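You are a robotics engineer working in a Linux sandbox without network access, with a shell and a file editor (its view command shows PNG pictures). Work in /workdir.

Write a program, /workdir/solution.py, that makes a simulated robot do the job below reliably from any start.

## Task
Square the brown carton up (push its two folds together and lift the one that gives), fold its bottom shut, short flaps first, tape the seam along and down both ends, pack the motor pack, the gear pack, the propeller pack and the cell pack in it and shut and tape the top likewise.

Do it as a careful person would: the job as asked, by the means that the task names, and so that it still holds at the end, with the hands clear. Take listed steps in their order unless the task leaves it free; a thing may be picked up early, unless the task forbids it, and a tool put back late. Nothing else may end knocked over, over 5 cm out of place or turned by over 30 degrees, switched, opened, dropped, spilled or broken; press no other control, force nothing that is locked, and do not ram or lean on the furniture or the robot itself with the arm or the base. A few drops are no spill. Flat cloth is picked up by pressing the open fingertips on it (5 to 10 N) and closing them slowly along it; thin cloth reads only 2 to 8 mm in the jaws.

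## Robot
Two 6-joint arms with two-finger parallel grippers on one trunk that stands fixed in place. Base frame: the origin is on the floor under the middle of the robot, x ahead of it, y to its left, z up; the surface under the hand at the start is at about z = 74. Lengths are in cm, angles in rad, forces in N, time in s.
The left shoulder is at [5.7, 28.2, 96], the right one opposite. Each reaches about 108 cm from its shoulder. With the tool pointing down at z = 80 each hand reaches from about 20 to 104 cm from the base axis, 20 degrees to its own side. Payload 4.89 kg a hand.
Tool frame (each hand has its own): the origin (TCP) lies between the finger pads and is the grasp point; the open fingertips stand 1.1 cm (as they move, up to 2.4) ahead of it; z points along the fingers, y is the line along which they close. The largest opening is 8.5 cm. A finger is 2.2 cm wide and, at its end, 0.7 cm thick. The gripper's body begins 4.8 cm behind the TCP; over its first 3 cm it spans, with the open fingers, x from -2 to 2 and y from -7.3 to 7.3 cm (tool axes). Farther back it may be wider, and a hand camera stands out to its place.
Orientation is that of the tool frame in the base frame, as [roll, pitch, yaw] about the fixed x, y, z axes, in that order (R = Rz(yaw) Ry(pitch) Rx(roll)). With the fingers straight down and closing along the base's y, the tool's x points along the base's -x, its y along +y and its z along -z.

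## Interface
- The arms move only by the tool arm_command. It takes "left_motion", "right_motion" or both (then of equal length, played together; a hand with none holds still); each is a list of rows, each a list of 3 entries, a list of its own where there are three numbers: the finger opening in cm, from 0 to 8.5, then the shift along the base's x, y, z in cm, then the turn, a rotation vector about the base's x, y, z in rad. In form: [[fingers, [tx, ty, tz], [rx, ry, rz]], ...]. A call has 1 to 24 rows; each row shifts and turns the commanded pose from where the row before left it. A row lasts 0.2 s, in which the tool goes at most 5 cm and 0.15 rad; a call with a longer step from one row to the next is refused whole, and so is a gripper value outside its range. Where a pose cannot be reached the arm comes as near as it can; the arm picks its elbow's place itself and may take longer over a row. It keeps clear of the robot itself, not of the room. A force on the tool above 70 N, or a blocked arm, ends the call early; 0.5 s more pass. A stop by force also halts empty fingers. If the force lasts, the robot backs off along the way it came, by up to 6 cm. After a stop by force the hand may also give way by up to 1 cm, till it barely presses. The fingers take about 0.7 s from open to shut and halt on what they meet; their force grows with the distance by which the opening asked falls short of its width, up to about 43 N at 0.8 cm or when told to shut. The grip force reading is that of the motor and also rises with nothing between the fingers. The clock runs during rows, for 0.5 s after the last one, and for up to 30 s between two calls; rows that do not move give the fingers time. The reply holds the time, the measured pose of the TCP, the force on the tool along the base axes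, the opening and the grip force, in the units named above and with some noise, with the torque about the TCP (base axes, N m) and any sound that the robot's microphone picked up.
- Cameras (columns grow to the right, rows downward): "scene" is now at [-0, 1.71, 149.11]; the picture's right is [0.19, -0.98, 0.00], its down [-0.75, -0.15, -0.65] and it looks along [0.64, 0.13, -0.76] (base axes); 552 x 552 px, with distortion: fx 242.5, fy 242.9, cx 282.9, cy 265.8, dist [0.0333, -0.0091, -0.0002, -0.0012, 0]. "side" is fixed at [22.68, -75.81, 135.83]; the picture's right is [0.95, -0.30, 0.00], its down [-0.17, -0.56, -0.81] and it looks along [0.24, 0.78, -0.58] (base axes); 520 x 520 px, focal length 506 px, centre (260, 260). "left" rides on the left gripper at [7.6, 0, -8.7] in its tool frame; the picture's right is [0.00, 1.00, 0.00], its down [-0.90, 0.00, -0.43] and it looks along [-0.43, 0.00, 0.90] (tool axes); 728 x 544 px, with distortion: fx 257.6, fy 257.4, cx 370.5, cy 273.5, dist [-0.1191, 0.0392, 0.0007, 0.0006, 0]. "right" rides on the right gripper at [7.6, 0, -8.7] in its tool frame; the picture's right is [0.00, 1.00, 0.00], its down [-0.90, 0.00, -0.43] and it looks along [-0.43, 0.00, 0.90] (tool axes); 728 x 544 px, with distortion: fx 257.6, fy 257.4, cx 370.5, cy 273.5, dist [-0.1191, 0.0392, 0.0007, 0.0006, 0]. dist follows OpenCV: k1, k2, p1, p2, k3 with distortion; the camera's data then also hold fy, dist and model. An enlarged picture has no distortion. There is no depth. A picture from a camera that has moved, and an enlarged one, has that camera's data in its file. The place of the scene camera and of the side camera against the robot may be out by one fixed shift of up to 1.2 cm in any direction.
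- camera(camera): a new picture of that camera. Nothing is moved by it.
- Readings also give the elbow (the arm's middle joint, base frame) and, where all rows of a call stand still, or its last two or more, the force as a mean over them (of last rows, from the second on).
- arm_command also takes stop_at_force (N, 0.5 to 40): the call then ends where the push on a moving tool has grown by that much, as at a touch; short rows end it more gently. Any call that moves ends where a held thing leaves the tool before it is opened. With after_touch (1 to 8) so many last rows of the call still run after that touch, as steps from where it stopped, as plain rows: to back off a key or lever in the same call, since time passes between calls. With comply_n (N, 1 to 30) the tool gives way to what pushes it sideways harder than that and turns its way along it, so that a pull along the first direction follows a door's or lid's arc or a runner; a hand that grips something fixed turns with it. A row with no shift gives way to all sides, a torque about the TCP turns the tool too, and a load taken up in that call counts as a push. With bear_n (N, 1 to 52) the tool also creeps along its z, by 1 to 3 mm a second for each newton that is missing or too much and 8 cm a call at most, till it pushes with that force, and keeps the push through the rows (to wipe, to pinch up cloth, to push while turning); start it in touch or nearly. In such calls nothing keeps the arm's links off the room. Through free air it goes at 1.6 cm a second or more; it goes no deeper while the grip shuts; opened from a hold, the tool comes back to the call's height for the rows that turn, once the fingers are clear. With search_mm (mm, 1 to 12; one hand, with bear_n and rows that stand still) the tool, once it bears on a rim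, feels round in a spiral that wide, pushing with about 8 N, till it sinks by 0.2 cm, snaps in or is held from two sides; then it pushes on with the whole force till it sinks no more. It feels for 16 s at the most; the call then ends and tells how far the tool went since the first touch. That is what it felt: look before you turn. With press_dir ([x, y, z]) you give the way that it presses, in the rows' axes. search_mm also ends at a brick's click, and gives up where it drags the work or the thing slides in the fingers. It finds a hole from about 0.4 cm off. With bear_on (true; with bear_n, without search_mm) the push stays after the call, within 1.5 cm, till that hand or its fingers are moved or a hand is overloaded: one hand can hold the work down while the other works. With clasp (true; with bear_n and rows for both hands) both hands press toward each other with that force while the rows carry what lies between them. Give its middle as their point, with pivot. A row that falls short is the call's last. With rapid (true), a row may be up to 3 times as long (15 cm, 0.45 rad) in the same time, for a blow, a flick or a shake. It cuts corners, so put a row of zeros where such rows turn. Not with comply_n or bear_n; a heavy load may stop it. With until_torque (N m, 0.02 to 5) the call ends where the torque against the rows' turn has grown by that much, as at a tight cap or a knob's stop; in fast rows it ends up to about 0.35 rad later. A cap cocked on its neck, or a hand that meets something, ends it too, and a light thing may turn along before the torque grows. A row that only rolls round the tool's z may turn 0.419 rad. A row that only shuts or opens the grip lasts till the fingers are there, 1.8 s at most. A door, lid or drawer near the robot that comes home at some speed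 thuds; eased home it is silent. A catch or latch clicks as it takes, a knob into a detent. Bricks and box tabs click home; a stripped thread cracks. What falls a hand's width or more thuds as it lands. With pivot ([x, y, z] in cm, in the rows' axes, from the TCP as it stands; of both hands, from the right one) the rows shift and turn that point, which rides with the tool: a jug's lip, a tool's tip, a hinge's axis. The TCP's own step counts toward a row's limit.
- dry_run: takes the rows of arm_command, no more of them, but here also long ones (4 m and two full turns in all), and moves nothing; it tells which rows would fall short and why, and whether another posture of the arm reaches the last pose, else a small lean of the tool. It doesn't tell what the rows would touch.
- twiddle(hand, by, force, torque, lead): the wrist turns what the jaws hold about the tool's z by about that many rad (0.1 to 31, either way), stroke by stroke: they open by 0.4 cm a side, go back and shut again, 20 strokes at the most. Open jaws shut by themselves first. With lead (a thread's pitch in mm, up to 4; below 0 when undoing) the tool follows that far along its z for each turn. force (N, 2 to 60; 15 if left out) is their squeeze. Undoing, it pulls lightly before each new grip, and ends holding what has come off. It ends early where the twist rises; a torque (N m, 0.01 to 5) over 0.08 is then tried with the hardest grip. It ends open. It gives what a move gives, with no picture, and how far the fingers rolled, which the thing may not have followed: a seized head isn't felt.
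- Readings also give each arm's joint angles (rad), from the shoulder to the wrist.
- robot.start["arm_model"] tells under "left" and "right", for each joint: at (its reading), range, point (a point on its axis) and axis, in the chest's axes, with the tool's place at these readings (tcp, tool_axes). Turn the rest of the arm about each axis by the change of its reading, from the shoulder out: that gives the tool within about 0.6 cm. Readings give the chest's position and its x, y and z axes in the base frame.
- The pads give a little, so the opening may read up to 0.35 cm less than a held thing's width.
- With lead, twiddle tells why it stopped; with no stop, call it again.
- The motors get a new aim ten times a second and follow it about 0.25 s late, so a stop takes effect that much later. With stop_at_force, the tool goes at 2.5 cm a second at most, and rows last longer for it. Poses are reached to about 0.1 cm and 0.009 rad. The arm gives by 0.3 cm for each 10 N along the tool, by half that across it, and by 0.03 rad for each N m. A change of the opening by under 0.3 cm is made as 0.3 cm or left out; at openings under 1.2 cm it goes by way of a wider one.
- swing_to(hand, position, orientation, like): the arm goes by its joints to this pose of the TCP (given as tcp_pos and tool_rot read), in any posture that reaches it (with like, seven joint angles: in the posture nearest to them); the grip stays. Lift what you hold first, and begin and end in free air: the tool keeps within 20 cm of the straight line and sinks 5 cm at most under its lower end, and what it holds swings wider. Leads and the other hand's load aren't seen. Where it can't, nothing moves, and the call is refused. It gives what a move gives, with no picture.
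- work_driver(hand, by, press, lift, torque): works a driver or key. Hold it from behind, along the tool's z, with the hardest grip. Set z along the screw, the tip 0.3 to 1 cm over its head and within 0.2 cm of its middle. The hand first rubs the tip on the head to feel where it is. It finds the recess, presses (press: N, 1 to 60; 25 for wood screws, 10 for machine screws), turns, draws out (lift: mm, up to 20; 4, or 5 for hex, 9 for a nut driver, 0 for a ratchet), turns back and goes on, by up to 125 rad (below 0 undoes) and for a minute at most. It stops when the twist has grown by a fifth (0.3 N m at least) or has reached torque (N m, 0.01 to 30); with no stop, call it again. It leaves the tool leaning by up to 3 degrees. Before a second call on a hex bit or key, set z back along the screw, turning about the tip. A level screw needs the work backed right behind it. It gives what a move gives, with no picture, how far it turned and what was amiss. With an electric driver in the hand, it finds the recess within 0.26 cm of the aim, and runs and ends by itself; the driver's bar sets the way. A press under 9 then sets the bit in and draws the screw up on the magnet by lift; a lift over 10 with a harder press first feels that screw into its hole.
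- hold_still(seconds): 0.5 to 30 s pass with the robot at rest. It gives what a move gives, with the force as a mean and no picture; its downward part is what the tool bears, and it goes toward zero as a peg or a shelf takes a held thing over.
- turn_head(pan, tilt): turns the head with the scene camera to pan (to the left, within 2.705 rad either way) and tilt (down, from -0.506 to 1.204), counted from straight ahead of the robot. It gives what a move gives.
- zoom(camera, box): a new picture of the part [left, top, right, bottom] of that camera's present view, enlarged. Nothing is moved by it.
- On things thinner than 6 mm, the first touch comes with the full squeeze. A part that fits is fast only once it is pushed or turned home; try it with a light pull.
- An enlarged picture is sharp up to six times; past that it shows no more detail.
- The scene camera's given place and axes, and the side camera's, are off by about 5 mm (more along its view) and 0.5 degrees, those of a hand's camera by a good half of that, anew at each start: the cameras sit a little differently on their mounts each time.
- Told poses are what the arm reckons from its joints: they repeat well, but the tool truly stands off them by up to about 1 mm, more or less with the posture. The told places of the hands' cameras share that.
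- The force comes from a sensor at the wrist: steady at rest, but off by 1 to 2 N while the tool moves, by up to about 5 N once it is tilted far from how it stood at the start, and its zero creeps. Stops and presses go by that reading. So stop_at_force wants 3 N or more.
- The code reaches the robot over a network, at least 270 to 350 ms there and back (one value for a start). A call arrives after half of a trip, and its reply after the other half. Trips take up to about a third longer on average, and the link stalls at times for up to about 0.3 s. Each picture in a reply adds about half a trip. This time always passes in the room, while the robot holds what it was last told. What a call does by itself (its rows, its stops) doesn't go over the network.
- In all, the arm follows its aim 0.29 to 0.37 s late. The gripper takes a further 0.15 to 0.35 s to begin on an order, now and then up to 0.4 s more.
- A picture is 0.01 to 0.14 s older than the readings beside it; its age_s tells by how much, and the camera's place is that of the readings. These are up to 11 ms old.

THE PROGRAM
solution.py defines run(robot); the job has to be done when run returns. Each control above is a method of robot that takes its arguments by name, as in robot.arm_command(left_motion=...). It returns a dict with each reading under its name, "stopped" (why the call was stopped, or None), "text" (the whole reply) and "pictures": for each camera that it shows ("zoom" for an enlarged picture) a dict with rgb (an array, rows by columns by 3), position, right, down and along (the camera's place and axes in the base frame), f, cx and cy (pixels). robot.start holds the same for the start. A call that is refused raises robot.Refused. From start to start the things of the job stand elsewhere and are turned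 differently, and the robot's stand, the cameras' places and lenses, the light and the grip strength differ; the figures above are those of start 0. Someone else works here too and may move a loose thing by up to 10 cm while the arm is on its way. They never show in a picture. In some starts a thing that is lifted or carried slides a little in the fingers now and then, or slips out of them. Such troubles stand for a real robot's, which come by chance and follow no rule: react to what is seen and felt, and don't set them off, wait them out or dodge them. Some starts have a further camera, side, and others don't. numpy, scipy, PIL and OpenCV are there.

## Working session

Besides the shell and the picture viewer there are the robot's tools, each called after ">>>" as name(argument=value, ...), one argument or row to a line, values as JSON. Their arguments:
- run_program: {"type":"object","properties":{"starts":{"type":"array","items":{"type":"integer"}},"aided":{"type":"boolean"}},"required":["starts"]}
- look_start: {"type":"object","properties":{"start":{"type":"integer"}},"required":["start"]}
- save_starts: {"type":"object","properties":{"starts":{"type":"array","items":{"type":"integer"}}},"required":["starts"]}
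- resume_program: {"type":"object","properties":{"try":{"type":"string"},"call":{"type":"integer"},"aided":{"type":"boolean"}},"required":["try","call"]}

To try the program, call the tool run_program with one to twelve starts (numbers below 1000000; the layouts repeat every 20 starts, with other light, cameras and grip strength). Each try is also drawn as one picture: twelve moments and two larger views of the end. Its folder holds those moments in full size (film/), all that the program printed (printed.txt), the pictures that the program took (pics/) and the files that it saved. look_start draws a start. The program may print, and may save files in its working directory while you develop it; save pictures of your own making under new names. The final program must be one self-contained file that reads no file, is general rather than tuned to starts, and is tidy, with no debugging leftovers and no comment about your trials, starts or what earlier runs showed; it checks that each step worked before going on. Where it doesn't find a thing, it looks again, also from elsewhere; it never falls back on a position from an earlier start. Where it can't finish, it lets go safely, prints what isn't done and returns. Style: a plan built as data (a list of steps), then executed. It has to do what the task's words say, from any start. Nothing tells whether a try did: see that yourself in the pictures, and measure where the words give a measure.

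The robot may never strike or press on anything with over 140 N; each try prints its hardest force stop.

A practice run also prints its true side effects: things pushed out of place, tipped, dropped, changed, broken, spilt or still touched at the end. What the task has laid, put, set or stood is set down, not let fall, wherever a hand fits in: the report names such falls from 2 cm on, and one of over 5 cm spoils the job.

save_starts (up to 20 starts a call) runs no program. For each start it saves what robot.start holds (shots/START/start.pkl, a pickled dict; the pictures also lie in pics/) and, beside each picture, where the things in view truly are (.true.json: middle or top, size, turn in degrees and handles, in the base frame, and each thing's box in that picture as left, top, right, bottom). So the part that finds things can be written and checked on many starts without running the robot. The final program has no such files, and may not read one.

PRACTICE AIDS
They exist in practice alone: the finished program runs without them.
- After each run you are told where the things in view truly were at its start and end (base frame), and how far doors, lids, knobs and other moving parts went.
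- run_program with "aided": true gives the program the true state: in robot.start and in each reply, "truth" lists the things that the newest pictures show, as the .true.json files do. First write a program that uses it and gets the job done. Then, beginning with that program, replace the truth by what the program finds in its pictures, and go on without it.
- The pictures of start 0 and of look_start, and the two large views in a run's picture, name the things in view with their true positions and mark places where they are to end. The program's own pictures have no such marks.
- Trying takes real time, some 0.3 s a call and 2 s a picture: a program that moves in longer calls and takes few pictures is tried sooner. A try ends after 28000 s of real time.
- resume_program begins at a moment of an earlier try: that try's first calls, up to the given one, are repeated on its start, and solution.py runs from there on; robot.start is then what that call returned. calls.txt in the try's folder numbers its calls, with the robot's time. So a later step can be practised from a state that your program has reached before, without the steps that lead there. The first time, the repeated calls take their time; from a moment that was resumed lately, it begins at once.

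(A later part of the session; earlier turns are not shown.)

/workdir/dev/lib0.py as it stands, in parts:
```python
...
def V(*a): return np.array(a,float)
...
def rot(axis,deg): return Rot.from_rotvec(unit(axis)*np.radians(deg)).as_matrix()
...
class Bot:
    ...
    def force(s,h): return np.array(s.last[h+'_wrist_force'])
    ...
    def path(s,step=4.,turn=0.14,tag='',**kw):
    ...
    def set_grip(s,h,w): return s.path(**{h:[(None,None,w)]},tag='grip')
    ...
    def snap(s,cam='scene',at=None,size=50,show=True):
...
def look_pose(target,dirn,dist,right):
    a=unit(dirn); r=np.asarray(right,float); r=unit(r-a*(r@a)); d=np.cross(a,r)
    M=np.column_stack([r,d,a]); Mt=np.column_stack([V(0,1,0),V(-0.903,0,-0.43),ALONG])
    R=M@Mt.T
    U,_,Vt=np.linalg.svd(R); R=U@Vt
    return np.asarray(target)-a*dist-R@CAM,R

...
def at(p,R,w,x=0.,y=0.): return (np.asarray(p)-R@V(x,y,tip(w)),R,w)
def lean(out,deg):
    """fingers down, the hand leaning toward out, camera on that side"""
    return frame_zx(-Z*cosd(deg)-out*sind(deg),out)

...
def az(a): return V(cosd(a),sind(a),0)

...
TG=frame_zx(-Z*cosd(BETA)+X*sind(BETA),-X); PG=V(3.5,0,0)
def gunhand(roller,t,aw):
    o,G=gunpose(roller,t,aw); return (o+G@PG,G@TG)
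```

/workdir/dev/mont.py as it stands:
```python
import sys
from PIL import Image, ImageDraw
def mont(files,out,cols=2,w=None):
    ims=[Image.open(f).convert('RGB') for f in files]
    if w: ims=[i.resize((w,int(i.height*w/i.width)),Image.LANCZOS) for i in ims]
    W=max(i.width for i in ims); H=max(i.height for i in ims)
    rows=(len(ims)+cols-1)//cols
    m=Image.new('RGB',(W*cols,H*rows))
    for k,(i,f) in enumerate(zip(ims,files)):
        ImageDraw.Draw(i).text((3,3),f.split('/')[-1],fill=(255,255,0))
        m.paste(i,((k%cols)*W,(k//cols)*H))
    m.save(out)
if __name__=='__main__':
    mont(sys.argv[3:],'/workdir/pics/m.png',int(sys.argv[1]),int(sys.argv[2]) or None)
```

>>> resume_program(
  try="runs/028_start10",
  call=49,
  aided=true,
)

```text
start 10: the program ran to its end; ended at 134 s after 16 calls; force stops 0; side effects: kit carton back bottom is still touched; kit carton front bottom is still touched; kit gun is still touched; picture: runs/030_start10/film.png
truly, at the start (base frame, cm): brown carton middle [52.4, -9.2, 74.2], turned -82.0 degrees; motor pack middle [52.7, 19.3, 75.9], turned 49.0 degrees; brown carton inside top [48.5, -9.7, 81.8], turned -82.0 degrees; gear pack middle [59.5, 13.4, 75.7], turned 49.0 degrees; propeller pack middle [60.6, 28.4, 75.6], turned 49.0 degrees; cell pack middle [67.4, 22.5, 76.0], turned 49.0 degrees; packing tray middle [60.0, 20.9, 74.7], turned -41.0 degrees; brown carton back wall middle [54.4, -24.1, 75.1], turned to 178.0 degrees (shut 90.0, open 0.0); brown carton back top flap middle [62.7, -22.9, 75.1], turned to 0.0 degrees (shut 90.0, open 0.0); brown carton back bottom flap middle [46.1, -25.2, 75.1], turned to 0.0 degrees (shut 90.0, open 0.0); brown carton front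 top flap middle [60.7, -8.1, 74.2], turned to 0.0 degrees (shut 90.0, open 0.0); brown carton left wall middle [52.0, -6.2, 74.8], turned to 2.0 degrees (shut 90.0, open 0.0); brown carton left top flap middle [59.9, -5.1, 74.8], turned to 0.0 degrees (shut 90.0, open 0.0); brown carton front bottom flap middle [44.1, -10.4, 74.2], turned to 0.0 degrees (shut 90.0, open 0.0); brown carton left bottom flap middle [44.1, -7.3, 74.8], turned to 0.0 degrees (shut 90.0, open 0.0)
truly, at the end (base frame, cm): brown carton middle [45.1, -11.5, 86.1], turned -129.0 degrees; motor pack middle [52.7, 19.3, 75.9], turned 49.0 degrees; brown carton inside top [51.1, -16.4, 90.1], turned -129.0 degrees; gear pack middle [59.5, 13.4, 75.7], turned 49.0 degrees; propeller pack middle [60.6, 28.4, 75.6], turned 49.0 degrees; cell pack middle [67.4, 22.5, 76.0], turned 49.0 degrees; brown carton right bottom flap middle [46.6, -22.0, 90.3], turned to 90.0 degrees (shut 90.0, open 0.0); brown carton front bottom flap middle [48.1, -13.9, 90.7], turned to 89.8 degrees (shut 90.0, open 0.0); brown carton back bottom flap middle [53.6, -19.3, 90.7], turned to 90.3 degrees (shut 90.0, open 0.0); brown carton right wall middle [44.1, -24.9, 86.1], turned to 87.4 degrees (shut 90.0, open 0.0); blue tape gun middle [62.4, -2.6, 99.4], turned -127.0 degrees; brown carton back wall middle [56.6, -21.7, 86.1], turned to 92.6 degrees (shut 90.0, open 0.0); brown carton left bottom flap middle [55.1, -11.2, 90.3], turned to 90.0 degrees (shut 90.0, open 0.0); brown carton right top flap middle [44.1, -24.9, 78.1], turned to -0.0 degrees (shut 90.0, open 0.0); brown carton front top flap middle [45.2, -11.6, 77.8], turned to 1.8 degrees (shut 90.0, open 0.0); brown carton left wall middle [57.6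, -8.3, 86.1], turned to 87.4 degrees (shut 90.0, open 0.0)
truly, parts that move: brown carton back wall turns from 90 (shut) to 0 (open) degrees: 178 at the start, 92.6 to 178 on the way, 92.6 at the end; brown carton back top flap turns from 90 (shut) to 0 (open) degrees: 0 at the start, 0 to 5.7 on the way, 5.7 at the end; brown carton back bottom flap turns from 90 (shut) to 0 (open) degrees: 0 at the start, 0 to 90.3 on the way, 90.3 at the end; brown carton front top flap turns from 90 (shut) to 0 (open) degrees: 0 at the start, 0 to 1.9 on the way, 1.8 at the end; brown carton left wall turns from 90 (shut) to 0 (open) degrees: 2 at the start, 2 to 87.4 on the way, 87.4 at the end; brown carton left top flap turns from 90 (shut) to 0 (open) degrees: 0 at the start, 0 to 0 on the way, 0 at the end; brown carton front bottom flap turns from 90 (shut) to 0 (open) degrees: 0 at the start, 0 to 89.8 on the way, 89.8 at the end; brown carton left bottom flap turns from 90 (shut) to 0 (open) degrees: 0 at the start, 0 to 90 on the way, 90 at the end
120s  R[ 62.56  -2.42 105.53] F[-0.4  1.8 -3.1] w2.2
   T brown[45.1, -11.5, 86.1] -129 90 blue [63.3, -1.5, 99.4] -127 90 bbf=90 bw=93 fbf=90 ftf=2 lbf=90 lw=87 rbf=90 rtf=-0 rw=87
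{'name': 'blue tape gun', 'centre': [63.3, -1.5, 99.4], 'size': [30.7, 12.5, 5.8], 'yaw': -127.0, 'tilt': 90, 'foot_top_z': [83.6, 115.2], 'handles': [[62.7, -2.2, 108.9]]}
12.4 [ 0.93 -0.66  0.4 ] [0.0, 1.6, 10.1]
12.1 [0.64 0.   0.  ] [0.2, 1.7, 10.1]
11.9 [1.03 0.32 0.5 ] [0.1, 1.8, 10.4]
11.7 [3.54 0.56 0.7 ] [0.2, 1.9, 10.1]
   T brown[45.1, -11.5, 86.1] -129 90 blue [62.4, -2.6, 99.4] -127 90 bbf=90 bw=93 fbf=90 ftf=2 lbf=90 lw=87 rbf=90 rtf=-0 rw=87
   T brown[45.1, -11.5, 86.1] -129 90 blue [62.4, -2.6, 99.4] -127 90 bbf=90 bw=93 fbf=90 ftf=2 lbf=90 lw=87 rbf=90 rtf=-0 rw=87
   T brown[45.1, -11.5, 86.1] -129 90 blue [62.4, -2.6, 99.4] -127 90 bbf=90 bw=93 fbf=90 ftf=2 lbf=90 lw=87 rbf=90 rtf=-0 rw=87
clock: 132.2
left_tcp_pos: [46.48, -20.28, 92.7]
left_tool_rot: [3.133, 0.739, 1.913]
left_wrist_force: [0.2, 1.9, 10.1]
left_mean force: [0.03, 1.66, 10.2]
left_wrist_torque: [0.03, 0.09, -0.14]
left_gripper_width: 7.13
left_gripper_force: 1.9
left_joint angles: [0.702, 0.538, 0.0, 1.833, 3.04, 1.232, -0.405]
left_elbow: [22.21, 27.41, 132.5]
right_tcp_pos: [61.62, -3.63, 105.59]
right_tool_rot: [-2.871, -1.29, 2.192]
right_wrist_force: [1.0, 5.3, -3.0]
right_mean force: [1.02, 5.05, -2.93]
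right_wrist_torque: [0.1, -0.52, 0.41]
right_gripper_width: 2.21
right_gripper_force: 31.7
right_joint angles: [0.14, 0.911, 0.0, 0.679, 0.401, 0.801, 0.351]
right_elbow: [39.21, -36.59, 122.1]
chest position: [-0.0, 0.0, 96.0]
chest axes: [[1.0, 0.0, 0.0], [0.0, 1.0, -0.0001], [0.0, 0.0001, 1.0]]
head pan, tilt: [0.134, 0.911]
```

```bash
cd /workdir; ls runs/030_start10/pics/*.png; tail -4 runs/030_start10/calls.txt; python3 dev/mont.py 2 640 runs/030_start10/pics/*zoom.png runs/030_start10/pics/*left.png runs/030_start10/pics/*right.png
```

```text
runs/030_start10/pics/074_scene.png
runs/030_start10/pics/075_zoom.png
runs/030_start10/pics/086_zoom.png
runs/030_start10/pics/087_left.png
runs/030_start10/pics/088_right.png
62 132.2 s hold_still
63 132.5 s zoom
64 133.0 s camera
65 133.5 s camera
```

View /workdir/pics/m.png

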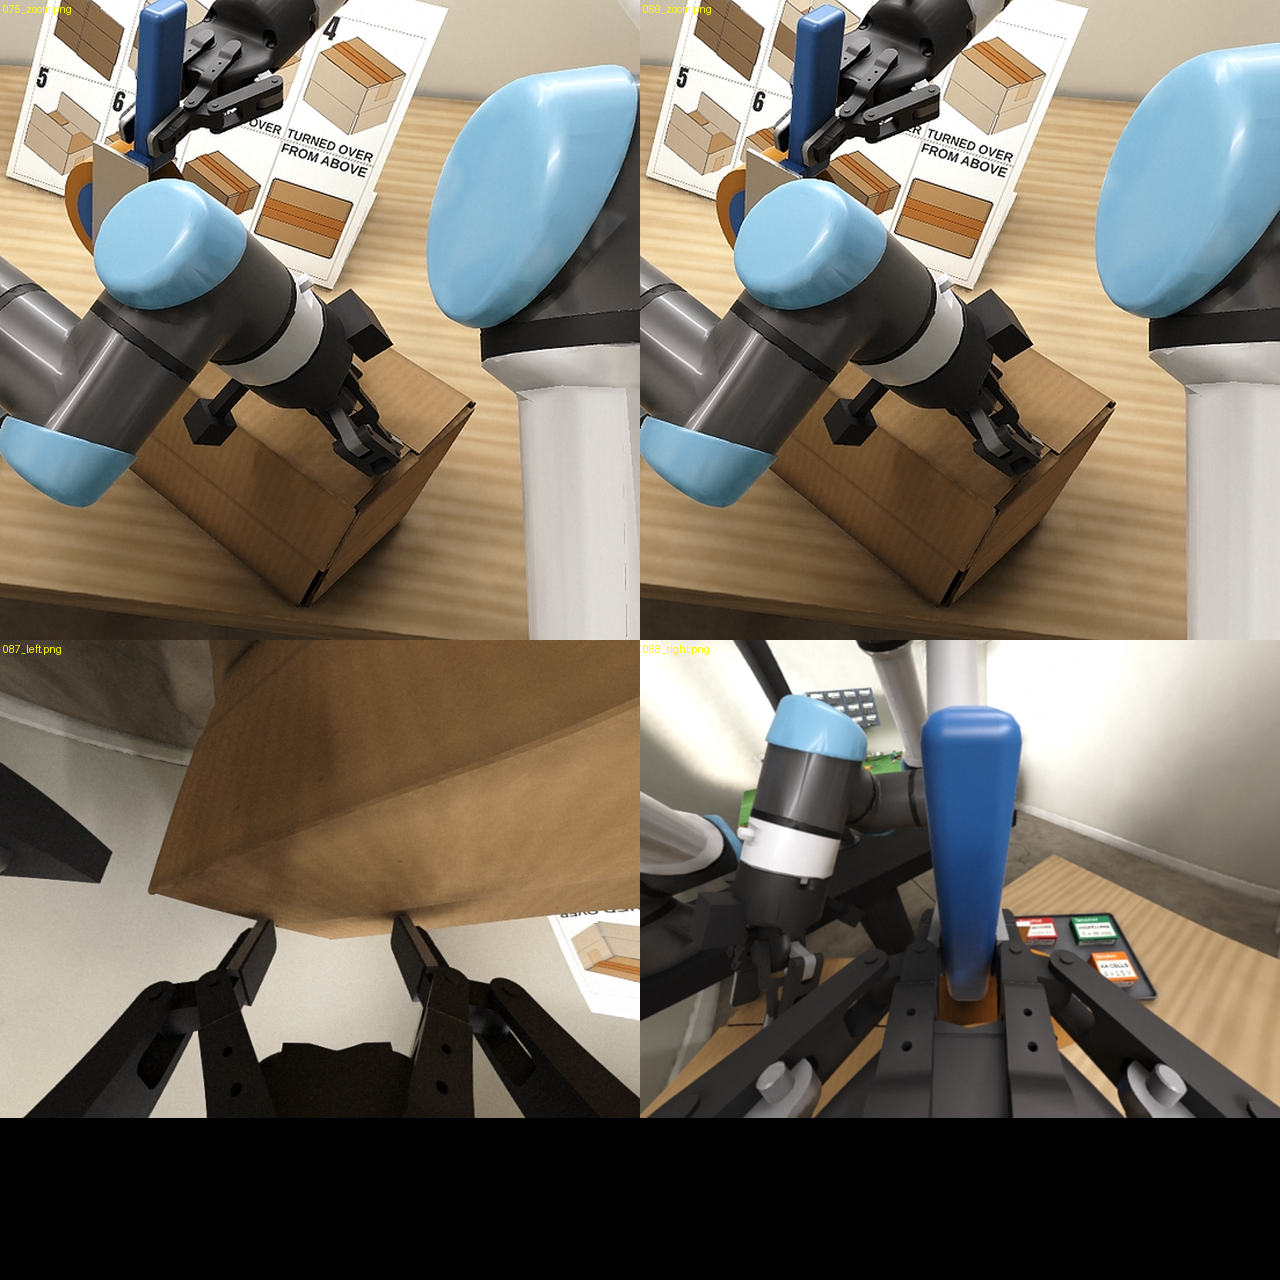

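```bash
cd /workdir/dev; cat > e24.py <<'E'
def run(robot):
    b=Bot(robot); b.grip['right']=0; b.grip['left']=7
    u=az(50.9); v=np.cross(Z,u); C=V(50.85,-16.6,90.9); t=-u
    P=lambda s,z,aw,dv=0:gunhand(C+u*s+Z*z+v*dv,t,aw)
    b.cmd['right']=P(11.7,-5,95)
    f0=V(-0.4,1.8,-3.6); b.quiet=True
    def mv(s,z,aw,step=0.5):
        b.path(right=[P(s,z,aw)],step=step,turn=0.06); d=b.force('right')-f0; l=b.force('left'); print((s,z,aw),np.array([d@u,d@v,d[2]]),np.array([l@u,l@v,l[2]]),b.last['right_wrist_torque'])
    for a in [(11.55,-5,95),(11.55,-3.5,95),(11.55,-2,95),(11.55,-0.4,95),(11.3,0.5,92),(10.6,0.9,88),(9,0.9,80),(7,0.9,72),(5,0.9,65)]: mv(*a)
    b.snap('scene',C+Z*5,50); print(b.T.keys())
    b.snap('left'); b.snap('right')
E
cat lib0.py e24.py > ../solution.py
```

```text
(no output)
```

>>> resume_program(
  try="runs/030_start10",
  call=62,
  aided=true,
)

```text
start 10: the program ran to its end; ended at 152 s after 13 calls; force stops 0; side effects: kit carton back bottom is still touched; kit carton front bottom is still touched; kit gun is still touched; picture: runs/031_start10/film.png
truly, at the start (base frame, cm): brown carton middle [52.4, -9.2, 74.2], turned -82.0 degrees; motor pack middle [52.7, 19.3, 75.9], turned 49.0 degrees; brown carton inside top [48.5, -9.7, 81.8], turned -82.0 degrees; gear pack middle [59.5, 13.4, 75.7], turned 49.0 degrees; propeller pack middle [60.6, 28.4, 75.6], turned 49.0 degrees; cell pack middle [67.4, 22.5, 76.0], turned 49.0 degrees; packing tray middle [60.0, 20.9, 74.7], turned -41.0 degrees; brown carton back wall middle [54.4, -24.1, 75.1], turned to 178.0 degrees (shut 90.0, open 0.0); brown carton back top flap middle [62.7, -22.9, 75.1], turned to 0.0 degrees (shut 90.0, open 0.0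); brown carton back bottom flap middle [46.1, -25.2, 75.1], turned to 0.0 degrees (shut 90.0, open 0.0); brown carton front top flap middle [60.7, -8.1, 74.2], turned to 0.0 degrees (shut 90.0, open 0.0); brown carton left wall middle [52.0, -6.2, 74.8], turned to 2.0 degrees (shut 90.0, open 0.0); brown carton left top flap middle [59.9, -5.1, 74.8], turned to 0.0 degrees (shut 90.0, open 0.0); brown carton front bottom flap middle [44.1, -10.4, 74.2], turned to 0.0 degrees (shut 90.0, open 0.0); brown carton left bottom flap middle [44.1, -7.3, 74.8], turned to 0.0 degrees (shut 90.0, open 0.0)
truly, at the end (base frame, cm): brown carton middle [44.9, -11.6, 86.1], turned -129.0 degrees; motor pack middle [52.7, 19.3, 75.9], turned 49.0 degrees; brown carton inside top [50.9, -16.5, 90.1], turned -129.0 degrees; gear pack middle [59.5, 13.4, 75.7], turned 49.0 degrees; propeller pack middle [60.6, 28.4, 75.6], turned 49.0 degrees; cell pack middle [67.4, 22.5, 76.0], turned 49.0 degrees; brown carton right bottom flap middle [46.5, -22.1, 90.3], turned to 90.0 degrees (shut 90.0, open 0.0); brown carton front bottom flap middle [47.9, -14.0, 90.7], turned to 90.3 degrees (shut 90.0, open 0.0); brown carton back bottom flap middle [53.5, -19.3, 90.7], turned to 90.3 degrees (shut 90.0, open 0.0); brown carton right wall middle [44.0, -25.0, 86.1], turned to 87.8 degrees (shut 90.0, open 0.0); blue tape gun middle [53.6, -13.5, 106.9], turned 51.0 degrees; brown carton back wall middle [56.5, -21.7, 86.1], turned to 92.2 degrees (shut 90.0, open 0.0); brown carton left bottom flap middle [55.0, -11.3, 90.3], turned to 90.0 degrees (shut 90.0, open 0.0); brown carton right top flap middle [43.9, -24.9, 78.1], turned to -0.0 degrees (shut 90.0, open 0.0); brown carton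 front top flap middle [45.0, -11.7, 77.8], turned to 1.8 degrees (shut 90.0, open 0.0); brown carton left wall middle [57.5, -8.4, 86.1], turned to 87.8 degrees (shut 90.0, open 0.0)
truly, parts that move: brown carton back wall turns from 90 (shut) to 0 (open) degrees: 178 at the start, 92.2 to 178 on the way, 92.2 at the end; brown carton back top flap turns from 90 (shut) to 0 (open) degrees: 0 at the start, 0 to 5.7 on the way, 5.7 at the end; brown carton back bottom flap turns from 90 (shut) to 0 (open) degrees: 0 at the start, 0 to 90.3 on the way, 90.3 at the end; brown carton front top flap turns from 90 (shut) to 0 (open) degrees: 0 at the start, 0 to 1.9 on the way, 1.8 at the end; brown carton left wall turns from 90 (shut) to 0 (open) degrees: 2 at the start, 2 to 87.8 on the way, 87.8 at the end; brown carton left top flap turns from 90 (shut) to 0 (open) degrees: 0 at the start, 0 to 0 on the way, 0 at the end; brown carton front bottom flap turns from 90 (shut) to 0 (open) degrees: 0 at the start, 0 to 90.3 on the way, 90.3 at the end; brown carton left bottom flap turns from 90 (shut) to 0 (open) degrees: 0 at the start, 0 to 90 on the way, 90 at the end
(11.55, -5, 95) [3.41 0.71 0.5 ] [ 1.27  1.29 10.3 ] [0.16, -0.58, 0.35]
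(11.55, -3.5, 95) [ 3.34  0.65 -0.5 ] [ 1.04  1.1  10.3 ] [0.29, -0.56, 0.29]
(11.55, -2, 95) [ 2.45  0.32 -0.1 ] [ 1.3   1.57 10.4 ] [0.23, -0.48, 0.22]
(11.55, -0.4, 95) [ 3.16  1.02 -0.7 ] [1.45 0.92 9.8 ] [0.27, -0.45, 0.31]
(11.3, 0.5, 92) [2.09 0.92 2.5 ] [ 0.74  0.99 10.5 ] [-0.04, -0.25, 0.34]
    heard: rip
(10.6, 0.9, 88) [5.18 0.6  3.6 ] [1.73 0.89 9.8 ] [0.29, -0.55, 0.42]
(9, 0.9, 80) [6.98 0.77 9.2 ] [1.17 0.31 9.9 ] [0.92, -0.71, 0.37]
    heard: rip
(7, 0.9, 72) [1.99 1.36 9.5 ] [ 1.34  0.57 10.2 ] [0.06, -0.42, 0.38]
    heard: rip
(5, 0.9, 65) [5.69 1.4  7.2 ] [-1.19  0.83  9.7 ] [0.37, -0.55, 0.25]
   T brown[44.9, -11.6, 86.1] -129 90 blue [53.6, -13.5, 106.9] 51 90 bbf=90 bw=92 fbf=90 ftf=2 lbf=90 lw=88 rbf=90 rtf=-0 rw=88
dict_keys(['brown carton', 'motor pack', 'inside', 'gear pack', 'propeller pack', 'cell pack', 'right bottom flap', 'front bottom flap', 'back bottom flap', 'right wall', 'blue tape gun', 'back wall', 'left bottom flap', 'right top flap', 'front top flap', 'left wall'])
   T brown[44.9, -11.6, 86.1] -129 90 blue [53.6, -13.5, 106.9] 51 90 bbf=90 bw=92 fbf=90 ftf=2 lbf=90 lw=88 rbf=90 rtf=-0 rw=88
   T brown[44.9, -11.6, 86.1] -129 90 blue [53.6, -13.5, 106.9] 51 90 bbf=90 bw=92 fbf=90 ftf=2 lbf=90 lw=88 rbf=90 rtf=-0 rw=88
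```

```bash
cd /workdir; ls runs/031_start10/pics/*.png; tail -4 runs/031_start10/calls.txt; python3 dev/mont.py 2 640 runs/031_start10/pics/*zoom.png runs/031_start10/pics/*right.png
```

```text
runs/031_start10/pics/099_scene.png
runs/031_start10/pics/100_zoom.png
runs/031_start10/pics/101_left.png
runs/031_start10/pics/102_right.png
72 150.2 s camera
73 150.8 s zoom
74 151.3 s camera
75 151.8 s camera
```

View /workdir/pics/m.png

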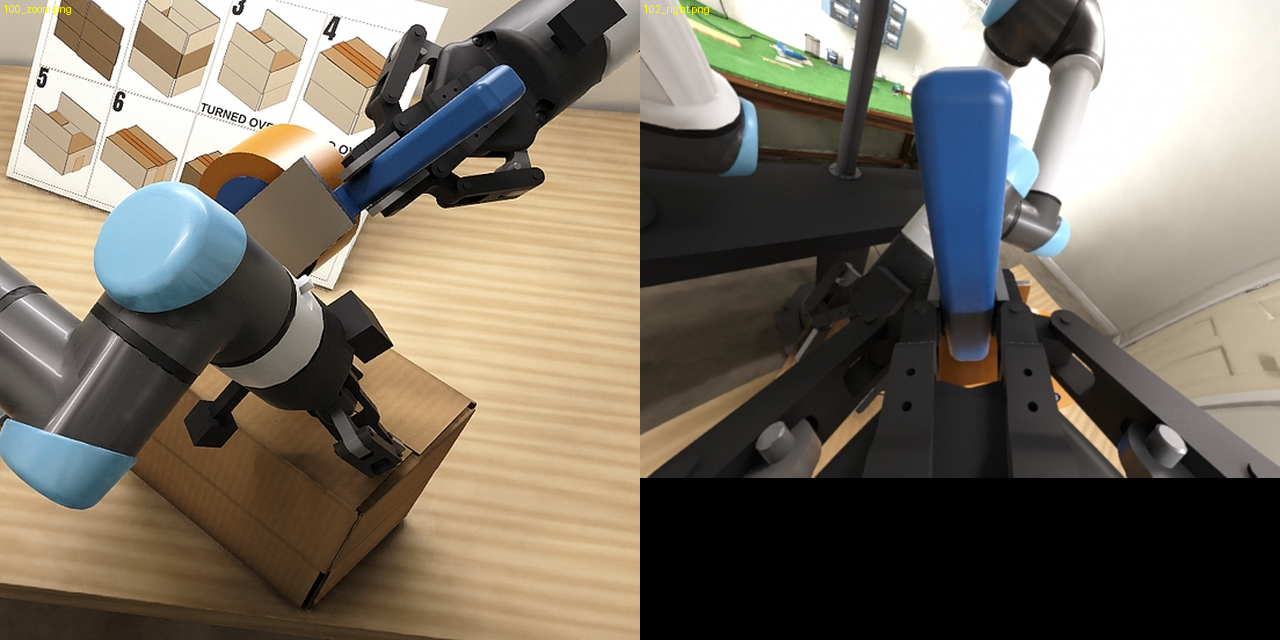

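```bash
cd /workdir/dev; cat > e25.py <<'E'
def run(robot):
    b=Bot(robot); b.grip['right']=0; b.grip['left']=7
    u=az(50.9); v=np.cross(Z,u); C=V(50.75,-16.7,90.9); t=-u
    P=lambda s,z,aw,dv=0:gunhand(C+u*s+Z*z+v*dv,t,aw)
    f0=V(-0.4,1.8,-3.6)
    p=b.cmd['left'][0]
    b.path(left=[(p+Z*3+v*1,),(p+Z*6+v*22,),(V(45,22,102),lean(Y,0))],step=3)
    b.snap('scene',C+Z*2,40); b.quiet=True
    def mv(s,z,aw,step=0.5):
        b.path(right=[P(s,z,aw)],step=step,turn=0.06); d=b.force('right')-f0; print((s,z,aw),np.array([d@u,d@v,d[2]]),b.last['right_wrist_torque'])
    for a in [(0,0.9,62),(-5,0.9,60),(-10,0.9,50)]: mv(*a)
    b.snap('scene',C+Z*2,40)
E
cat lib0.py e25.py > ../solution.py
```

```text
(no output)
```

>>> resume_program(
  try="runs/031_start10",
  call=71,
  aided=true,
)

```text
start 10: the program ran to its end; ended at 168 s after 7 calls; force stops 0; side effects: kit gun is still touched; picture: runs/032_start10/film.png
truly, at the start (base frame, cm): brown carton middle [52.4, -9.2, 74.2], turned -82.0 degrees; motor pack middle [52.7, 19.3, 75.9], turned 49.0 degrees; brown carton inside top [48.5, -9.7, 81.8], turned -82.0 degrees; gear pack middle [59.5, 13.4, 75.7], turned 49.0 degrees; propeller pack middle [60.6, 28.4, 75.6], turned 49.0 degrees; cell pack middle [67.4, 22.5, 76.0], turned 49.0 degrees; packing tray middle [60.0, 20.9, 74.7], turned -41.0 degrees; brown carton back wall middle [54.4, -24.1, 75.1], turned to 178.0 degrees (shut 90.0, open 0.0); brown carton back top flap middle [62.7, -22.9, 75.1], turned to 0.0 degrees (shut 90.0, open 0.0); brown carton back bottom flap middle [46.1, -25.2, 75.1], turned to 0.0 degrees (shut 90.0, open 0.0); brown carton front top flap middle [60.7, -8.1, 74.2], turned to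 0.0 degrees (shut 90.0, open 0.0); brown carton left wall middle [52.0, -6.2, 74.8], turned to 2.0 degrees (shut 90.0, open 0.0); brown carton left top flap middle [59.9, -5.1, 74.8], turned to 0.0 degrees (shut 90.0, open 0.0); brown carton front bottom flap middle [44.1, -10.4, 74.2], turned to 0.0 degrees (shut 90.0, open 0.0); brown carton left bottom flap middle [44.1, -7.3, 74.8], turned to 0.0 degrees (shut 90.0, open 0.0)
truly, at the end (base frame, cm): brown carton middle [44.8, -11.5, 86.1], turned -129.0 degrees; motor pack middle [52.7, 19.3, 75.9], turned 49.0 degrees; brown carton inside top [50.7, -16.4, 90.1], turned -129.0 degrees; gear pack middle [59.5, 13.4, 75.7], turned 49.0 degrees; propeller pack middle [60.6, 28.4, 75.6], turned 49.0 degrees; cell pack middle [67.4, 22.5, 76.0], turned 49.0 degrees; blue tape gun middle [41.2, -28.4, 106.0], turned 51.0 degrees; brown carton right bottom flap middle [46.3, -22.0, 90.3], turned to 90.0 degrees (shut 90.0, open 0.0); brown carton right wall middle [43.8, -24.9, 86.1], turned to 87.8 degrees (shut 90.0, open 0.0); brown carton back bottom flap middle [53.4, -19.2, 90.7], turned to 90.2 degrees (shut 90.0, open 0.0); brown carton front bottom flap middle [47.8, -13.9, 90.7], turned to 90.3 degrees (shut 90.0, open 0.0); packing tray middle [60.0, 20.9, 74.7], turned -41.0 degrees; brown carton back wall middle [56.4, -21.6, 86.1], turned to 92.2 degrees (shut 90.0, open 0.0); brown carton right top flap middle [43.8, -24.8, 78.2], turned to -0.0 degrees (shut 90.0, open 0.0); brown carton left bottom flap middle [54.8, -11.2, 90.3], turned to 90.0 degrees (shut 90.0, open 0.0); brown carton left wall middle [57.3, -8.3, 86.1], turned to 87.8 degrees (shut 90.0, open 0.0)
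truly, parts that move: brown carton back wall turns from 90 (shut) to 0 (open) degrees: 178 at the start, 92.2 to 178 on the way, 92.2 at the end; brown carton back top flap turns from 90 (shut) to 0 (open) degrees: 0 at the start, 0 to 0 on the way, 0 at the end; brown carton back bottom flap turns from 90 (shut) to 0 (open) degrees: 0 at the start, 0 to 90.3 on the way, 90.2 at the end; brown carton front top flap turns from 90 (shut) to 0 (open) degrees: 0 at the start, 0 to 2 on the way, 2 at the end; brown carton left wall turns from 90 (shut) to 0 (open) degrees: 2 at the start, 2 to 87.8 on the way, 87.8 at the end; brown carton left top flap turns from 90 (shut) to 0 (open) degrees: 0 at the start, 0 to 0 on the way, 0 at the end; brown carton front bottom flap turns from 90 (shut) to 0 (open) degrees: 0 at the start, 0 to 90.3 on the way, 90.3 at the end; brown carton left bottom flap turns from 90 (shut) to 0 (open) degrees: 0 at the start, 0 to 90 on the way, 90 at the end
155s  L[ 44.99  22.18 101.64] F[ 0.4 -0.4  0.3] w7.0 ERR [-0.01  0.18 -0.36] 0.01
   T brown[44.8, -11.5, 86.1] -129 90 blue [53.5, -13.6, 107.0] 50 90 bbf=90 bw=92 fbf=90 ftf=2 lbf=90 lw=88 rbf=90 rw=88
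    heard: rip, rip
(0, 0.9, 62) [ 2.18  0.49 12.4 ] [0.41, -0.69, 0.42]
    heard: rip, rip
(-5, 0.9, 60) [ 1.59  0.9  11.2 ] [0.54, -0.69, 0.31]
    heard: rip, rip, rip
(-10, 0.9, 50) [1.96 1.08 8.8 ] [0.39, -0.66, 0.37]
   T brown[44.8, -11.5, 86.1] -129 90 blue [41.2, -28.4, 106.0] 51 89 bbf=90 bw=92 fbf=90 lbf=90 lw=88 rbf=90 rtf=-0 rw=88
```

```bash
cd /workdir; d=$(ls -d runs/* | tail -1); tail -12 $d/calls.txt | tr '\n' ';'; python3 dev/mont.py 2 640 $d/pics/*zoom.png
```

```text
67 139.7 s arm_command;68 141.6 s arm_command;69 144.3 s arm_command;70 147.2 s arm_command;71 149.9 s arm_command;72 155.1 s arm_command;73 155.4 s camera;74 155.8 s zoom;75 159.5 s arm_command;76 162.8 s arm_command;77 167.2 s arm_command;78 167.5 s zoom;
```

View /workdir/pics/m.png

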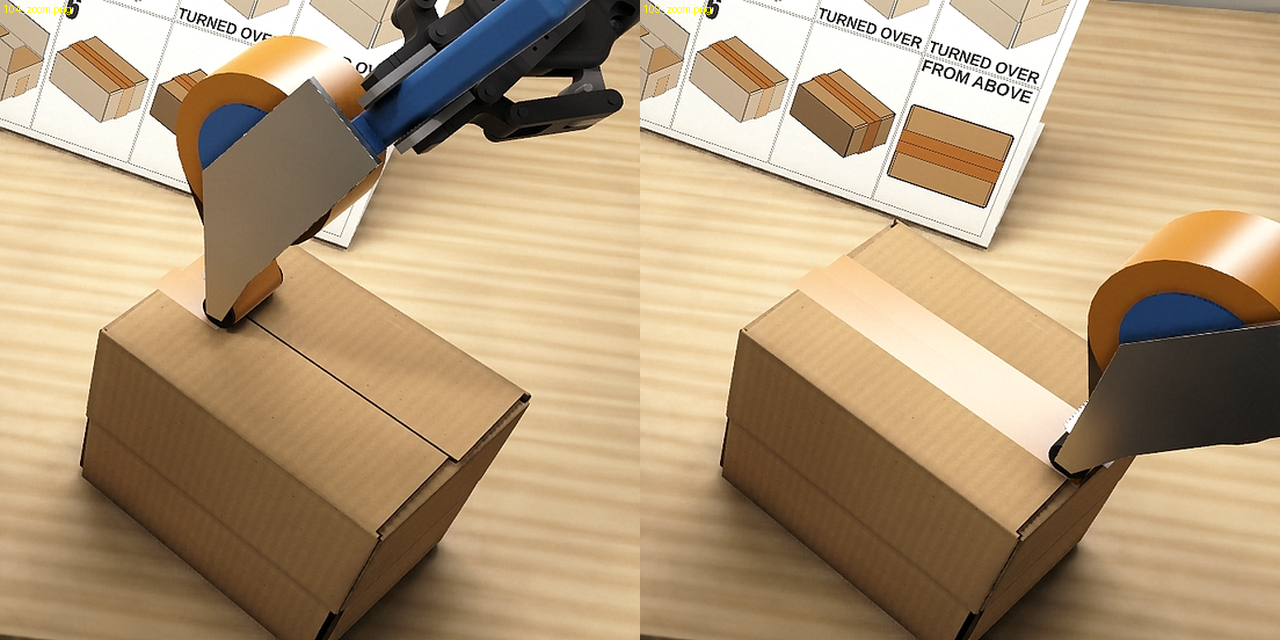

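```bash
cd /workdir/dev; cat > e26.py <<'E'
def run(robot):
    b=Bot(robot); b.grip['right']=0; b.grip['left']=7
    u=az(50.9); v=np.cross(Z,u); C=V(50.6,-16.6,90.9); t=-u
    P=lambda s,z,aw,dv=0:gunhand(C+u*s+Z*z+v*dv,t,aw)
    f0=V(-0.4,1.8,-3.6)
    b.cmd['right']=P(-10,0.9,50)
    hold=lambda z:at(C+v*6+u*5+Z*z,lean(v,40),7,1.1)
    b.path(left=[hold(5),hold(0.5)],step=3); b.path(left=[hold(-0.35)],step=0.4)
    b.quiet=True
    def mv(s,z,aw,step=0.5):
        b.path(right=[P(s,z,aw)],step=step,turn=0.06); d=b.force('right')-f0; print((s,z,aw),np.array([d@u,d@v,d[2]]),b.last['right_wrist_torque'],b.force('left'))
    for a in [(-10.9,0.95,45),(-11.6,0.6,40),(-11.85,-0.3,36),(-11.85,-2.5,35),(-11.85,-5.5,35)]: mv(*a)
    b.snap('scene',C-u*8,40)
    for a in [(-11.85,-5.5,45),(-11.85,-5.5,52),(-12.1,-5.5,58),(-12.4,-5.5,64),(-12.7,-5.5,70)]: mv(*a)
    b.snap('scene',C-u*8,40)
    for a in [(-14,-5.5,70),(-17,-4,70)]: mv(*a)
    b.snap('scene',C-u*8,40)
E
cat lib0.py e26.py > ../solution.py; cat > last.sh <<'E'
cd /workdir; d=$(ls -d runs/* | tail -1); echo $d; tail -${1:-6} $d/calls.txt | tr '\n' ';'; python3 dev/mont.py ${2:-2} ${3:-640} $d/pics/*zoom.png
E
```

```text
(no output)
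```

>>> resume_program(
  try="runs/032_start10",
  call=77,
  aided=true,
)

```text
start 10: the program ran to its end; ended at 198 s after 18 calls; force stops 0; side effects: kit carton front bottom is still touched; kit gun is still touched; picture: runs/033_start10/film.png
truly, at the start (base frame, cm): brown carton middle [52.4, -9.2, 74.2], turned -82.0 degrees; motor pack middle [52.7, 19.3, 75.9], turned 49.0 degrees; brown carton inside top [48.5, -9.7, 81.8], turned -82.0 degrees; gear pack middle [59.5, 13.4, 75.7], turned 49.0 degrees; propeller pack middle [60.6, 28.4, 75.6], turned 49.0 degrees; cell pack middle [67.4, 22.5, 76.0], turned 49.0 degrees; packing tray middle [60.0, 20.9, 74.7], turned -41.0 degrees; brown carton back wall middle [54.4, -24.1, 75.1], turned to 178.0 degrees (shut 90.0, open 0.0); brown carton back top flap middle [62.7, -22.9, 75.1], turned to 0.0 degrees (shut 90.0, open 0.0); brown carton back bottom flap middle [46.1, -25.2, 75.1], turned to 0.0 degrees (shut 90.0, open 0.0); brown carton front top flap middle [60.7, -8.1, 74.2], turned to 0.0 degrees (shut 90.0, open 0.0); brown carton left wall middle [52.0, -6.2, 74.8], turned to 2.0 degrees (shut 90.0, open 0.0); brown carton left top flap middle [59.9, -5.1, 74.8], turned to 0.0 degrees (shut 90.0, open 0.0); brown carton front bottom flap middle [44.1, -10.4, 74.2], turned to 0.0 degrees (shut 90.0, open 0.0); brown carton left bottom flap middle [44.1, -7.3, 74.8], turned to 0.0 degrees (shut 90.0, open 0.0)
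truly, at the end (base frame, cm): brown carton middle [45.0, -11.4, 86.1], turned -128.0 degrees; motor pack middle [52.7, 19.3, 75.9], turned 49.0 degrees; brown carton inside top [51.1, -16.1, 90.1], turned -128.0 degrees; gear pack middle [59.5, 13.4, 75.7], turned 49.0 degrees; propeller pack middle [60.6, 28.4, 75.6], turned 49.0 degrees; cell pack middle [67.4, 22.5, 76.0], turned 49.0 degrees; brown carton front bottom flap middle [48.1, -13.7, 90.7], turned to 90.2 degrees (shut 90.0, open 0.0); brown carton left bottom flap middle [55.1, -10.8, 90.3], turned to 89.9 degrees (shut 90.0, open 0.0); blue tape gun middle [40.0, -30.1, 101.6], turned 50.0 degrees; brown carton left wall middle [57.5, -7.8, 86.1], turned to 87.9 degrees (shut 90.0, open 0.0); brown carton back bottom flap middle [53.8, -18.9, 90.7], turned to 90.2 degrees (shut 90.0, open 0.0); brown carton right bottom flap middle [46.8, -21.8, 90.3], turned to 89.9 degrees (shut 90.0, open 0.0); brown carton front top flap middle [45.1, -11.4, 77.8], turned to 1.5 degrees (shut 90.0, open 0.0); brown carton back wall middle [56.9, -21.2, 86.1], turned to 92.1 degrees (shut 90.0, open 0.0); brown carton left top flap middle [57.5, -7.8, 78.2], turned to -0.0 degrees (shut 90.0, open 0.0); brown carton right wall middle [44.4, -24.7, 86.1], turned to 87.9 degrees (shut 90.0, open 0.0)
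truly, parts that move: brown carton back wall turns from 90 (shut) to 0 (open) degrees: 178 at the start, 92.1 to 178 on the way, 92.1 at the end; brown carton back top flap turns from 90 (shut) to 0 (open) degrees: 0 at the start, 0 to 0 on the way, 0 at the end; brown carton back bottom flap turns from 90 (shut) to 0 (open) degrees: 0 at the start, 0 to 90.3 on the way, 90.2 at the end; brown carton front top flap turns from 90 (shut) to 0 (open) degrees: 0 at the start, 0 to 2 on the way, 1.5 at the end; brown carton left wall turns from 90 (shut) to 0 (open) degrees: 2 at the start, 2 to 87.9 on the way, 87.9 at the end; brown carton left top flap turns from 90 (shut) to 0 (open) degrees: 0 at the start, 0 to 0 on the way, -0 at the end; brown carton front bottom flap turns from 90 (shut) to 0 (open) degrees: 0 at the start, 0 to 90.3 on the way, 90.2 at the end; brown carton left bottom flap turns from 90 (shut) to 0 (open) degrees: 0 at the start, 0 to 90 on the way, 89.9 at the end
171s  L[48.94 -8.85 93.32] F[-0.2  0.7  1.8] w7.0
172s  L[48.97 -8.86 92.78] F[0.2 1.8 9.4] w7.0 ERR [ 0.   -0.03  0.32] 0.01
(-10.9, 0.95, 45) [1.86 1.51 4.9 ] [0.14, -0.4, 0.43] [0.2 1.7 8.6]
(-11.6, 0.6, 40) [0.08 1.48 0.7 ] [-0.49, 0.01, 0.27] [0.2 1.9 8.6]
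(-11.85, -0.3, 36) [0.01 0.78 0.8 ] [-0.6, 0.1, 0.38] [0.2 1.9 8.8]
(-11.85, -2.5, 35) [-2.19  2.22  1.5 ] [-0.65, 0.13, 0.25] [0.8 1.8 8.5]
    heard: rip
(-11.85, -5.5, 35) [-2.4   0.89  2.1 ] [-0.72, 0.13, 0.28] [0.4 1.9 9. ]
   T brown[44.9, -11.5, 86.1] -129 90 blue [37.8, -32.7, 97.4] 51 90 bbf=90 bw=92 fbf=90 ftf=2 lbf=90 ltf=-0 lw=88 rbf=90 rw=88
(-11.85, -5.5, 45) [-1.32  0.99 -0.6 ] [-0.62, 0.23, 0.19] [0.5 2.1 9. ]
    heard: snap
(-11.85, -5.5, 52) [-4.03  1.62  1.  ] [-0.76, 0.27, 0.12] [1.5 2.3 8.6]
(-12.1, -5.5, 58) [-4.89  0.15  4.  ] [-0.65, 0.11, 0.13] [1.8 2.7 8.6]
(-12.4, -5.5, 64) [-8.09  0.13  7.6 ] [-0.84, 0.22, 0.21] [2.4 3.8 8.5]
(-12.7, -5.5, 70) [-11.91   1.02  15.6 ] [-0.88, 0.37, 0.28] [2.6 4.2 8.1]
   T brown[45.0, -11.3, 86.1] -128 90 blue [42.4, -27.1, 100.5] 50 90 bbf=90 bw=92 fbf=90 ftf=2 lbf=90 ltf=-0 lw=88 rbf=90 rw=88
(-14, -5.5, 70) [ 0.74  0.99 -0.7 ] [-0.24, 0.02, 0.37] [2.1 3.4 8.5]
(-17, -4, 70) [ 0.47  0.38 -0.8 ] [-0.2, 0.03, 0.34] [1.7 3.5 8.3]
   T brown[45.0, -11.4, 86.1] -128 90 blue [40.0, -30.1, 101.6] 50 90 bbf=90 bw=92 fbf=90 ftf=2 lbf=90 ltf=-0 lw=88 rbf=90 rw=88
```

```bash
bash /workdir/dev/last.sh 20 3 500
```

```text
runs/033_start10
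76 162.8 s arm_command;77 167.2 s arm_command;78 170.7 s arm_command;79 172.2 s arm_command;80 174.3 s arm_command;81 176.4 s arm_command;82 178.3 s arm_command;83 180.2 s arm_command;84 182.3 s arm_command;85 182.7 s camera;86 183.2 s zoom;87 185.8 s arm_command;88 187.7 s arm_command;89 189.6 s arm_command;90 191.2 s arm_command;91 193.0 s arm_command;92 193.3 s zoom;93 195.1 s arm_command;94 197.4 s arm_command;95 197.7 s zoom;
```

View /workdir/pics/m.png

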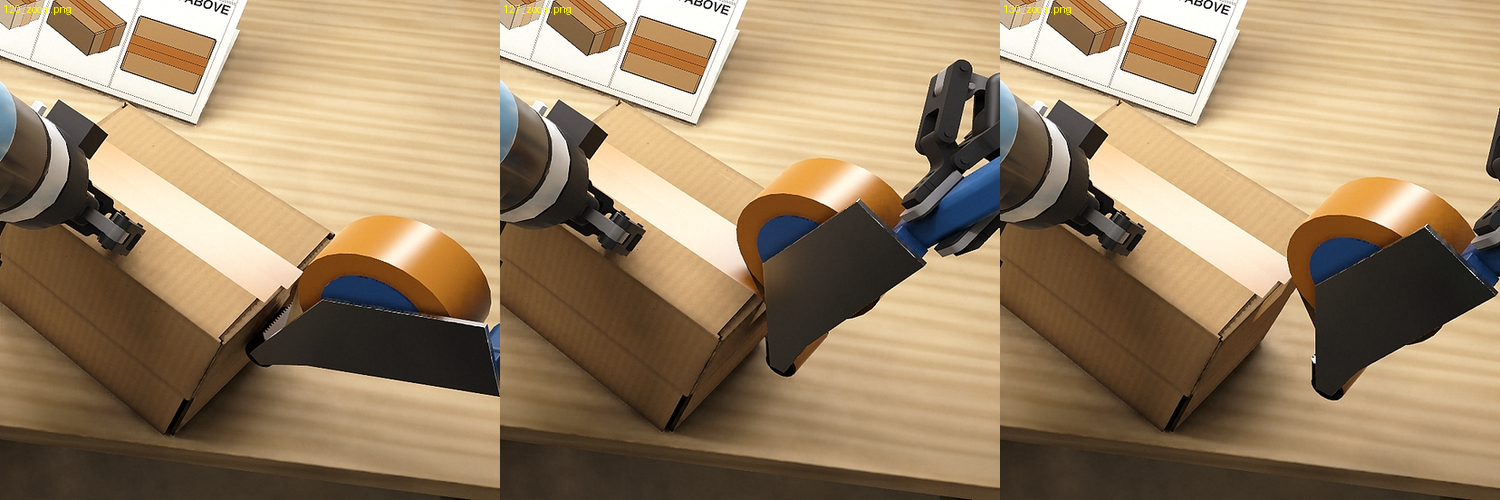

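```bash
cd /workdir/dev; cat > e27.py <<'E'
def run(robot):
    b=Bot(robot); b.grip['right']=0; b.grip['left']=7
    u=az(50.9); v=np.cross(Z,u); C=V(50.9,-16.3,90.9); t=-u
    P=lambda s,z,aw,dv=0:gunhand(C+u*s+Z*z+v*dv,t,aw)
    g0=V(63.05,-58.2,76.9); G=rot(Z,3.2); R=G@TG; p=g0+G@PG
    b.path(right=[P(-17,0,65,-6),(p+Z*20,R),(p+Z*2,R)],step=3,turn=0.1)
    b.path(right=[(p+Z*-0.1,R)],step=0.5); b.set_grip('right',5)
    b.path(right=[(p-R[:,2]*14,R)])
    q=b.cmd['left'][0]
    lp=look_pose(C+u*10.9-Z*3,-u*0.8-v*0.5-Z*0.6,22,np.cross(-u,Z))
    b.path(left=[(q+Z*10+v*5,),lp])
    b.snap('left',C+u*10.9-Z*3,18)
    b.path(left=[(V(45,22,105),lean(Y,0))])
    lp=look_pose(C-u*10.9-Z*3,u*0.3+v*0.7-Z*0.6,24,np.cross(v,Z))
    b.path(right=[(V(55,-50,102),lean(-Y,0)),lp])
    b.snap('right',C-u*10.9-Z*3,18)
    b.path(right=[(V(55,-50,102),lean(-Y,0))])
    b.snap('scene',C,30)
E
cat lib0.py e27.py > ../solution.py
```

```text
(no output)
```

>>> resume_program(
  try="runs/033_start10",
  call=94,
  aided=true,
)

```text
start 10: the program ran to its end; ended at 235 s after 14 calls; force stops 0; side effects: none; picture: runs/034_start10/film.png
truly, at the start (base frame, cm): brown carton middle [52.4, -9.2, 74.2], turned -82.0 degrees; motor pack middle [52.7, 19.3, 75.9], turned 49.0 degrees; brown carton inside top [48.5, -9.7, 81.8], turned -82.0 degrees; gear pack middle [59.5, 13.4, 75.7], turned 49.0 degrees; propeller pack middle [60.6, 28.4, 75.6], turned 49.0 degrees; cell pack middle [67.4, 22.5, 76.0], turned 49.0 degrees; packing tray middle [60.0, 20.9, 74.7], turned -41.0 degrees; brown carton back wall middle [54.4, -24.1, 75.1], turned to 178.0 degrees (shut 90.0, open 0.0); brown carton back top flap middle [62.7, -22.9, 75.1], turned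 to 0.0 degrees (shut 90.0, open 0.0); brown carton back bottom flap middle [46.1, -25.2, 75.1], turned to 0.0 degrees (shut 90.0, open 0.0); brown carton front top flap middle [60.7, -8.1, 74.2], turned to 0.0 degrees (shut 90.0, open 0.0); brown carton left wall middle [52.0, -6.2, 74.8], turned to 2.0 degrees (shut 90.0, open 0.0); brown carton left top flap middle [59.9, -5.1, 74.8], turned to 0.0 degrees (shut 90.0, open 0.0); brown carton front bottom flap middle [44.1, -10.4, 74.2], turned to 0.0 degrees (shut 90.0, open 0.0); brown carton left bottom flap middle [44.1, -7.3, 74.8], turned to 0.0 degrees (shut 90.0, open 0.0)
truly, at the end (base frame, cm): brown carton middle [45.0, -11.4, 86.1], turned -128.0 degrees; motor pack middle [52.7, 19.3, 75.9], turned 49.0 degrees; brown carton inside top [51.1, -16.1, 90.1], turned -128.0 degrees; gear pack middle [59.5, 13.4, 75.7], turned 49.0 degrees; propeller pack middle [60.6, 28.4, 75.6], turned 49.0 degrees; cell pack middle [67.4, 22.5, 76.0], turned 49.0 degrees; brown carton right bottom flap middle [46.8, -21.8, 90.3], turned to 89.9 degrees (shut 90.0, open 0.0); brown carton right wall middle [44.4, -24.7, 86.1], turned to 87.9 degrees (shut 90.0, open 0.0); blue tape gun middle [72.5, -55.9, 76.9], turned 3.0 degrees; brown carton back wall middle [56.8, -21.2, 86.1], turned to 92.1 degrees (shut 90.0, open 0.0); brown carton back bottom flap middle [53.8, -18.8, 90.7], turned to 90.2 degrees (shut 90.0, open 0.0); packing tray middle [60.0, 20.9, 74.7], turned -41.0 degrees; brown carton right top flap middle [44.4, -24.7, 78.2], turned to -0.0 degrees (shut 90.0, open 0.0); brown carton left bottom flap middle [55.0, -10.8, 90.3], turned to 89.9 degrees (shut 90.0, open 0.0); brown carton left wall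 middle [57.5, -7.8, 86.1], turned to 87.9 degrees (shut 90.0, open 0.0); brown carton back top flap middle [56.8, -21.1, 77.8], turned to 1.3 degrees (shut 90.0, open 0.0)
truly, parts that move: brown carton back wall turns from 90 (shut) to 0 (open) degrees: 178 at the start, 92.1 to 178 on the way, 92.1 at the end; brown carton back top flap turns from 90 (shut) to 0 (open) degrees: 0 at the start, 0 to 1.3 on the way, 1.3 at the end; brown carton back bottom flap turns from 90 (shut) to 0 (open) degrees: 0 at the start, 0 to 90.2 on the way, 90.2 at the end; brown carton front top flap turns from 90 (shut) to 0 (open) degrees: 0 at the start, 0 to 2 on the way, 1.6 at the end; brown carton left wall turns from 90 (shut) to 0 (open) degrees: 2 at the start, 2 to 87.9 on the way, 87.9 at the end; brown carton left top flap turns from 90 (shut) to 0 (open) degrees: 0 at the start, 0 to 0 on the way, -0 at the end; brown carton front bottom flap turns from 90 (shut) to 0 (open) degrees: 0 at the start, 0 to 90.3 on the way, 90.2 at the end; brown carton left bottom flap turns from 90 (shut) to 0 (open) degrees: 0 at the start, 0 to 90 on the way, 89.9 at the end
204s  R[ 66.55 -57.98  78.81] F[-0.4  0.5 -4. ] w2.2
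206s  R[ 66.51 -58.    76.93] F[-0.6  0.5  0.5] w2.2
208s grip R[ 66.46 -58.    76.95] F[-0.8  0.   0.3] w5.0
210s  R[ 62.97 -58.16  90.38] F[-0.8  0.  -1.2] w5.0
215s  L[60.08  2.75 90.92] F[2.2 0.1 2.8] w7.0 ERR [-0.01  0.03 -0.32] 0.01
   T brown[45.0, -11.4, 86.1] -128 90 blue [72.5, -55.9, 76.9] 3 0 bbf=90 bw=92 fbf=90 ftf=2 lbf=90 ltf=-0 lw=88 rbf=90
221s  L[ 45.07  21.94 104.7 ] F[ 1.  -0.2 -0.3] w7.0 ERR [ 0.07 -0.06 -0.3 ] 0.01
228s  R[ 50.36 -34.95  93.55] F[-1.6  2.3  0.4] w5.0
   T brown[45.0, -11.4, 86.1] -128 90 bbf=90 bw=92 fbf=90 ftf=2 lbf=90 ltf=-0 lw=88 rbf=90 rtf=-0 rw=88
234s  R[ 55.09 -49.88 101.95] F[-0.7  0.3 -0.6] w5.0
   T brown[45.0, -11.4, 86.1] -128 90 blue [72.5, -55.9, 76.9] 3 0 bbf=90 bw=92 fbf=90 lbf=90 lw=88 rbf=90 rtf=-0 rw=88
```

```bash
bash /workdir/dev/last.sh 6 3 600
```

```text
runs/034_start10
103 226.6 s arm_command;104 228.5 s arm_command;105 228.8 s zoom;106 233.5 s arm_command;107 233.8 s camera;108 234.3 s zoom;
```

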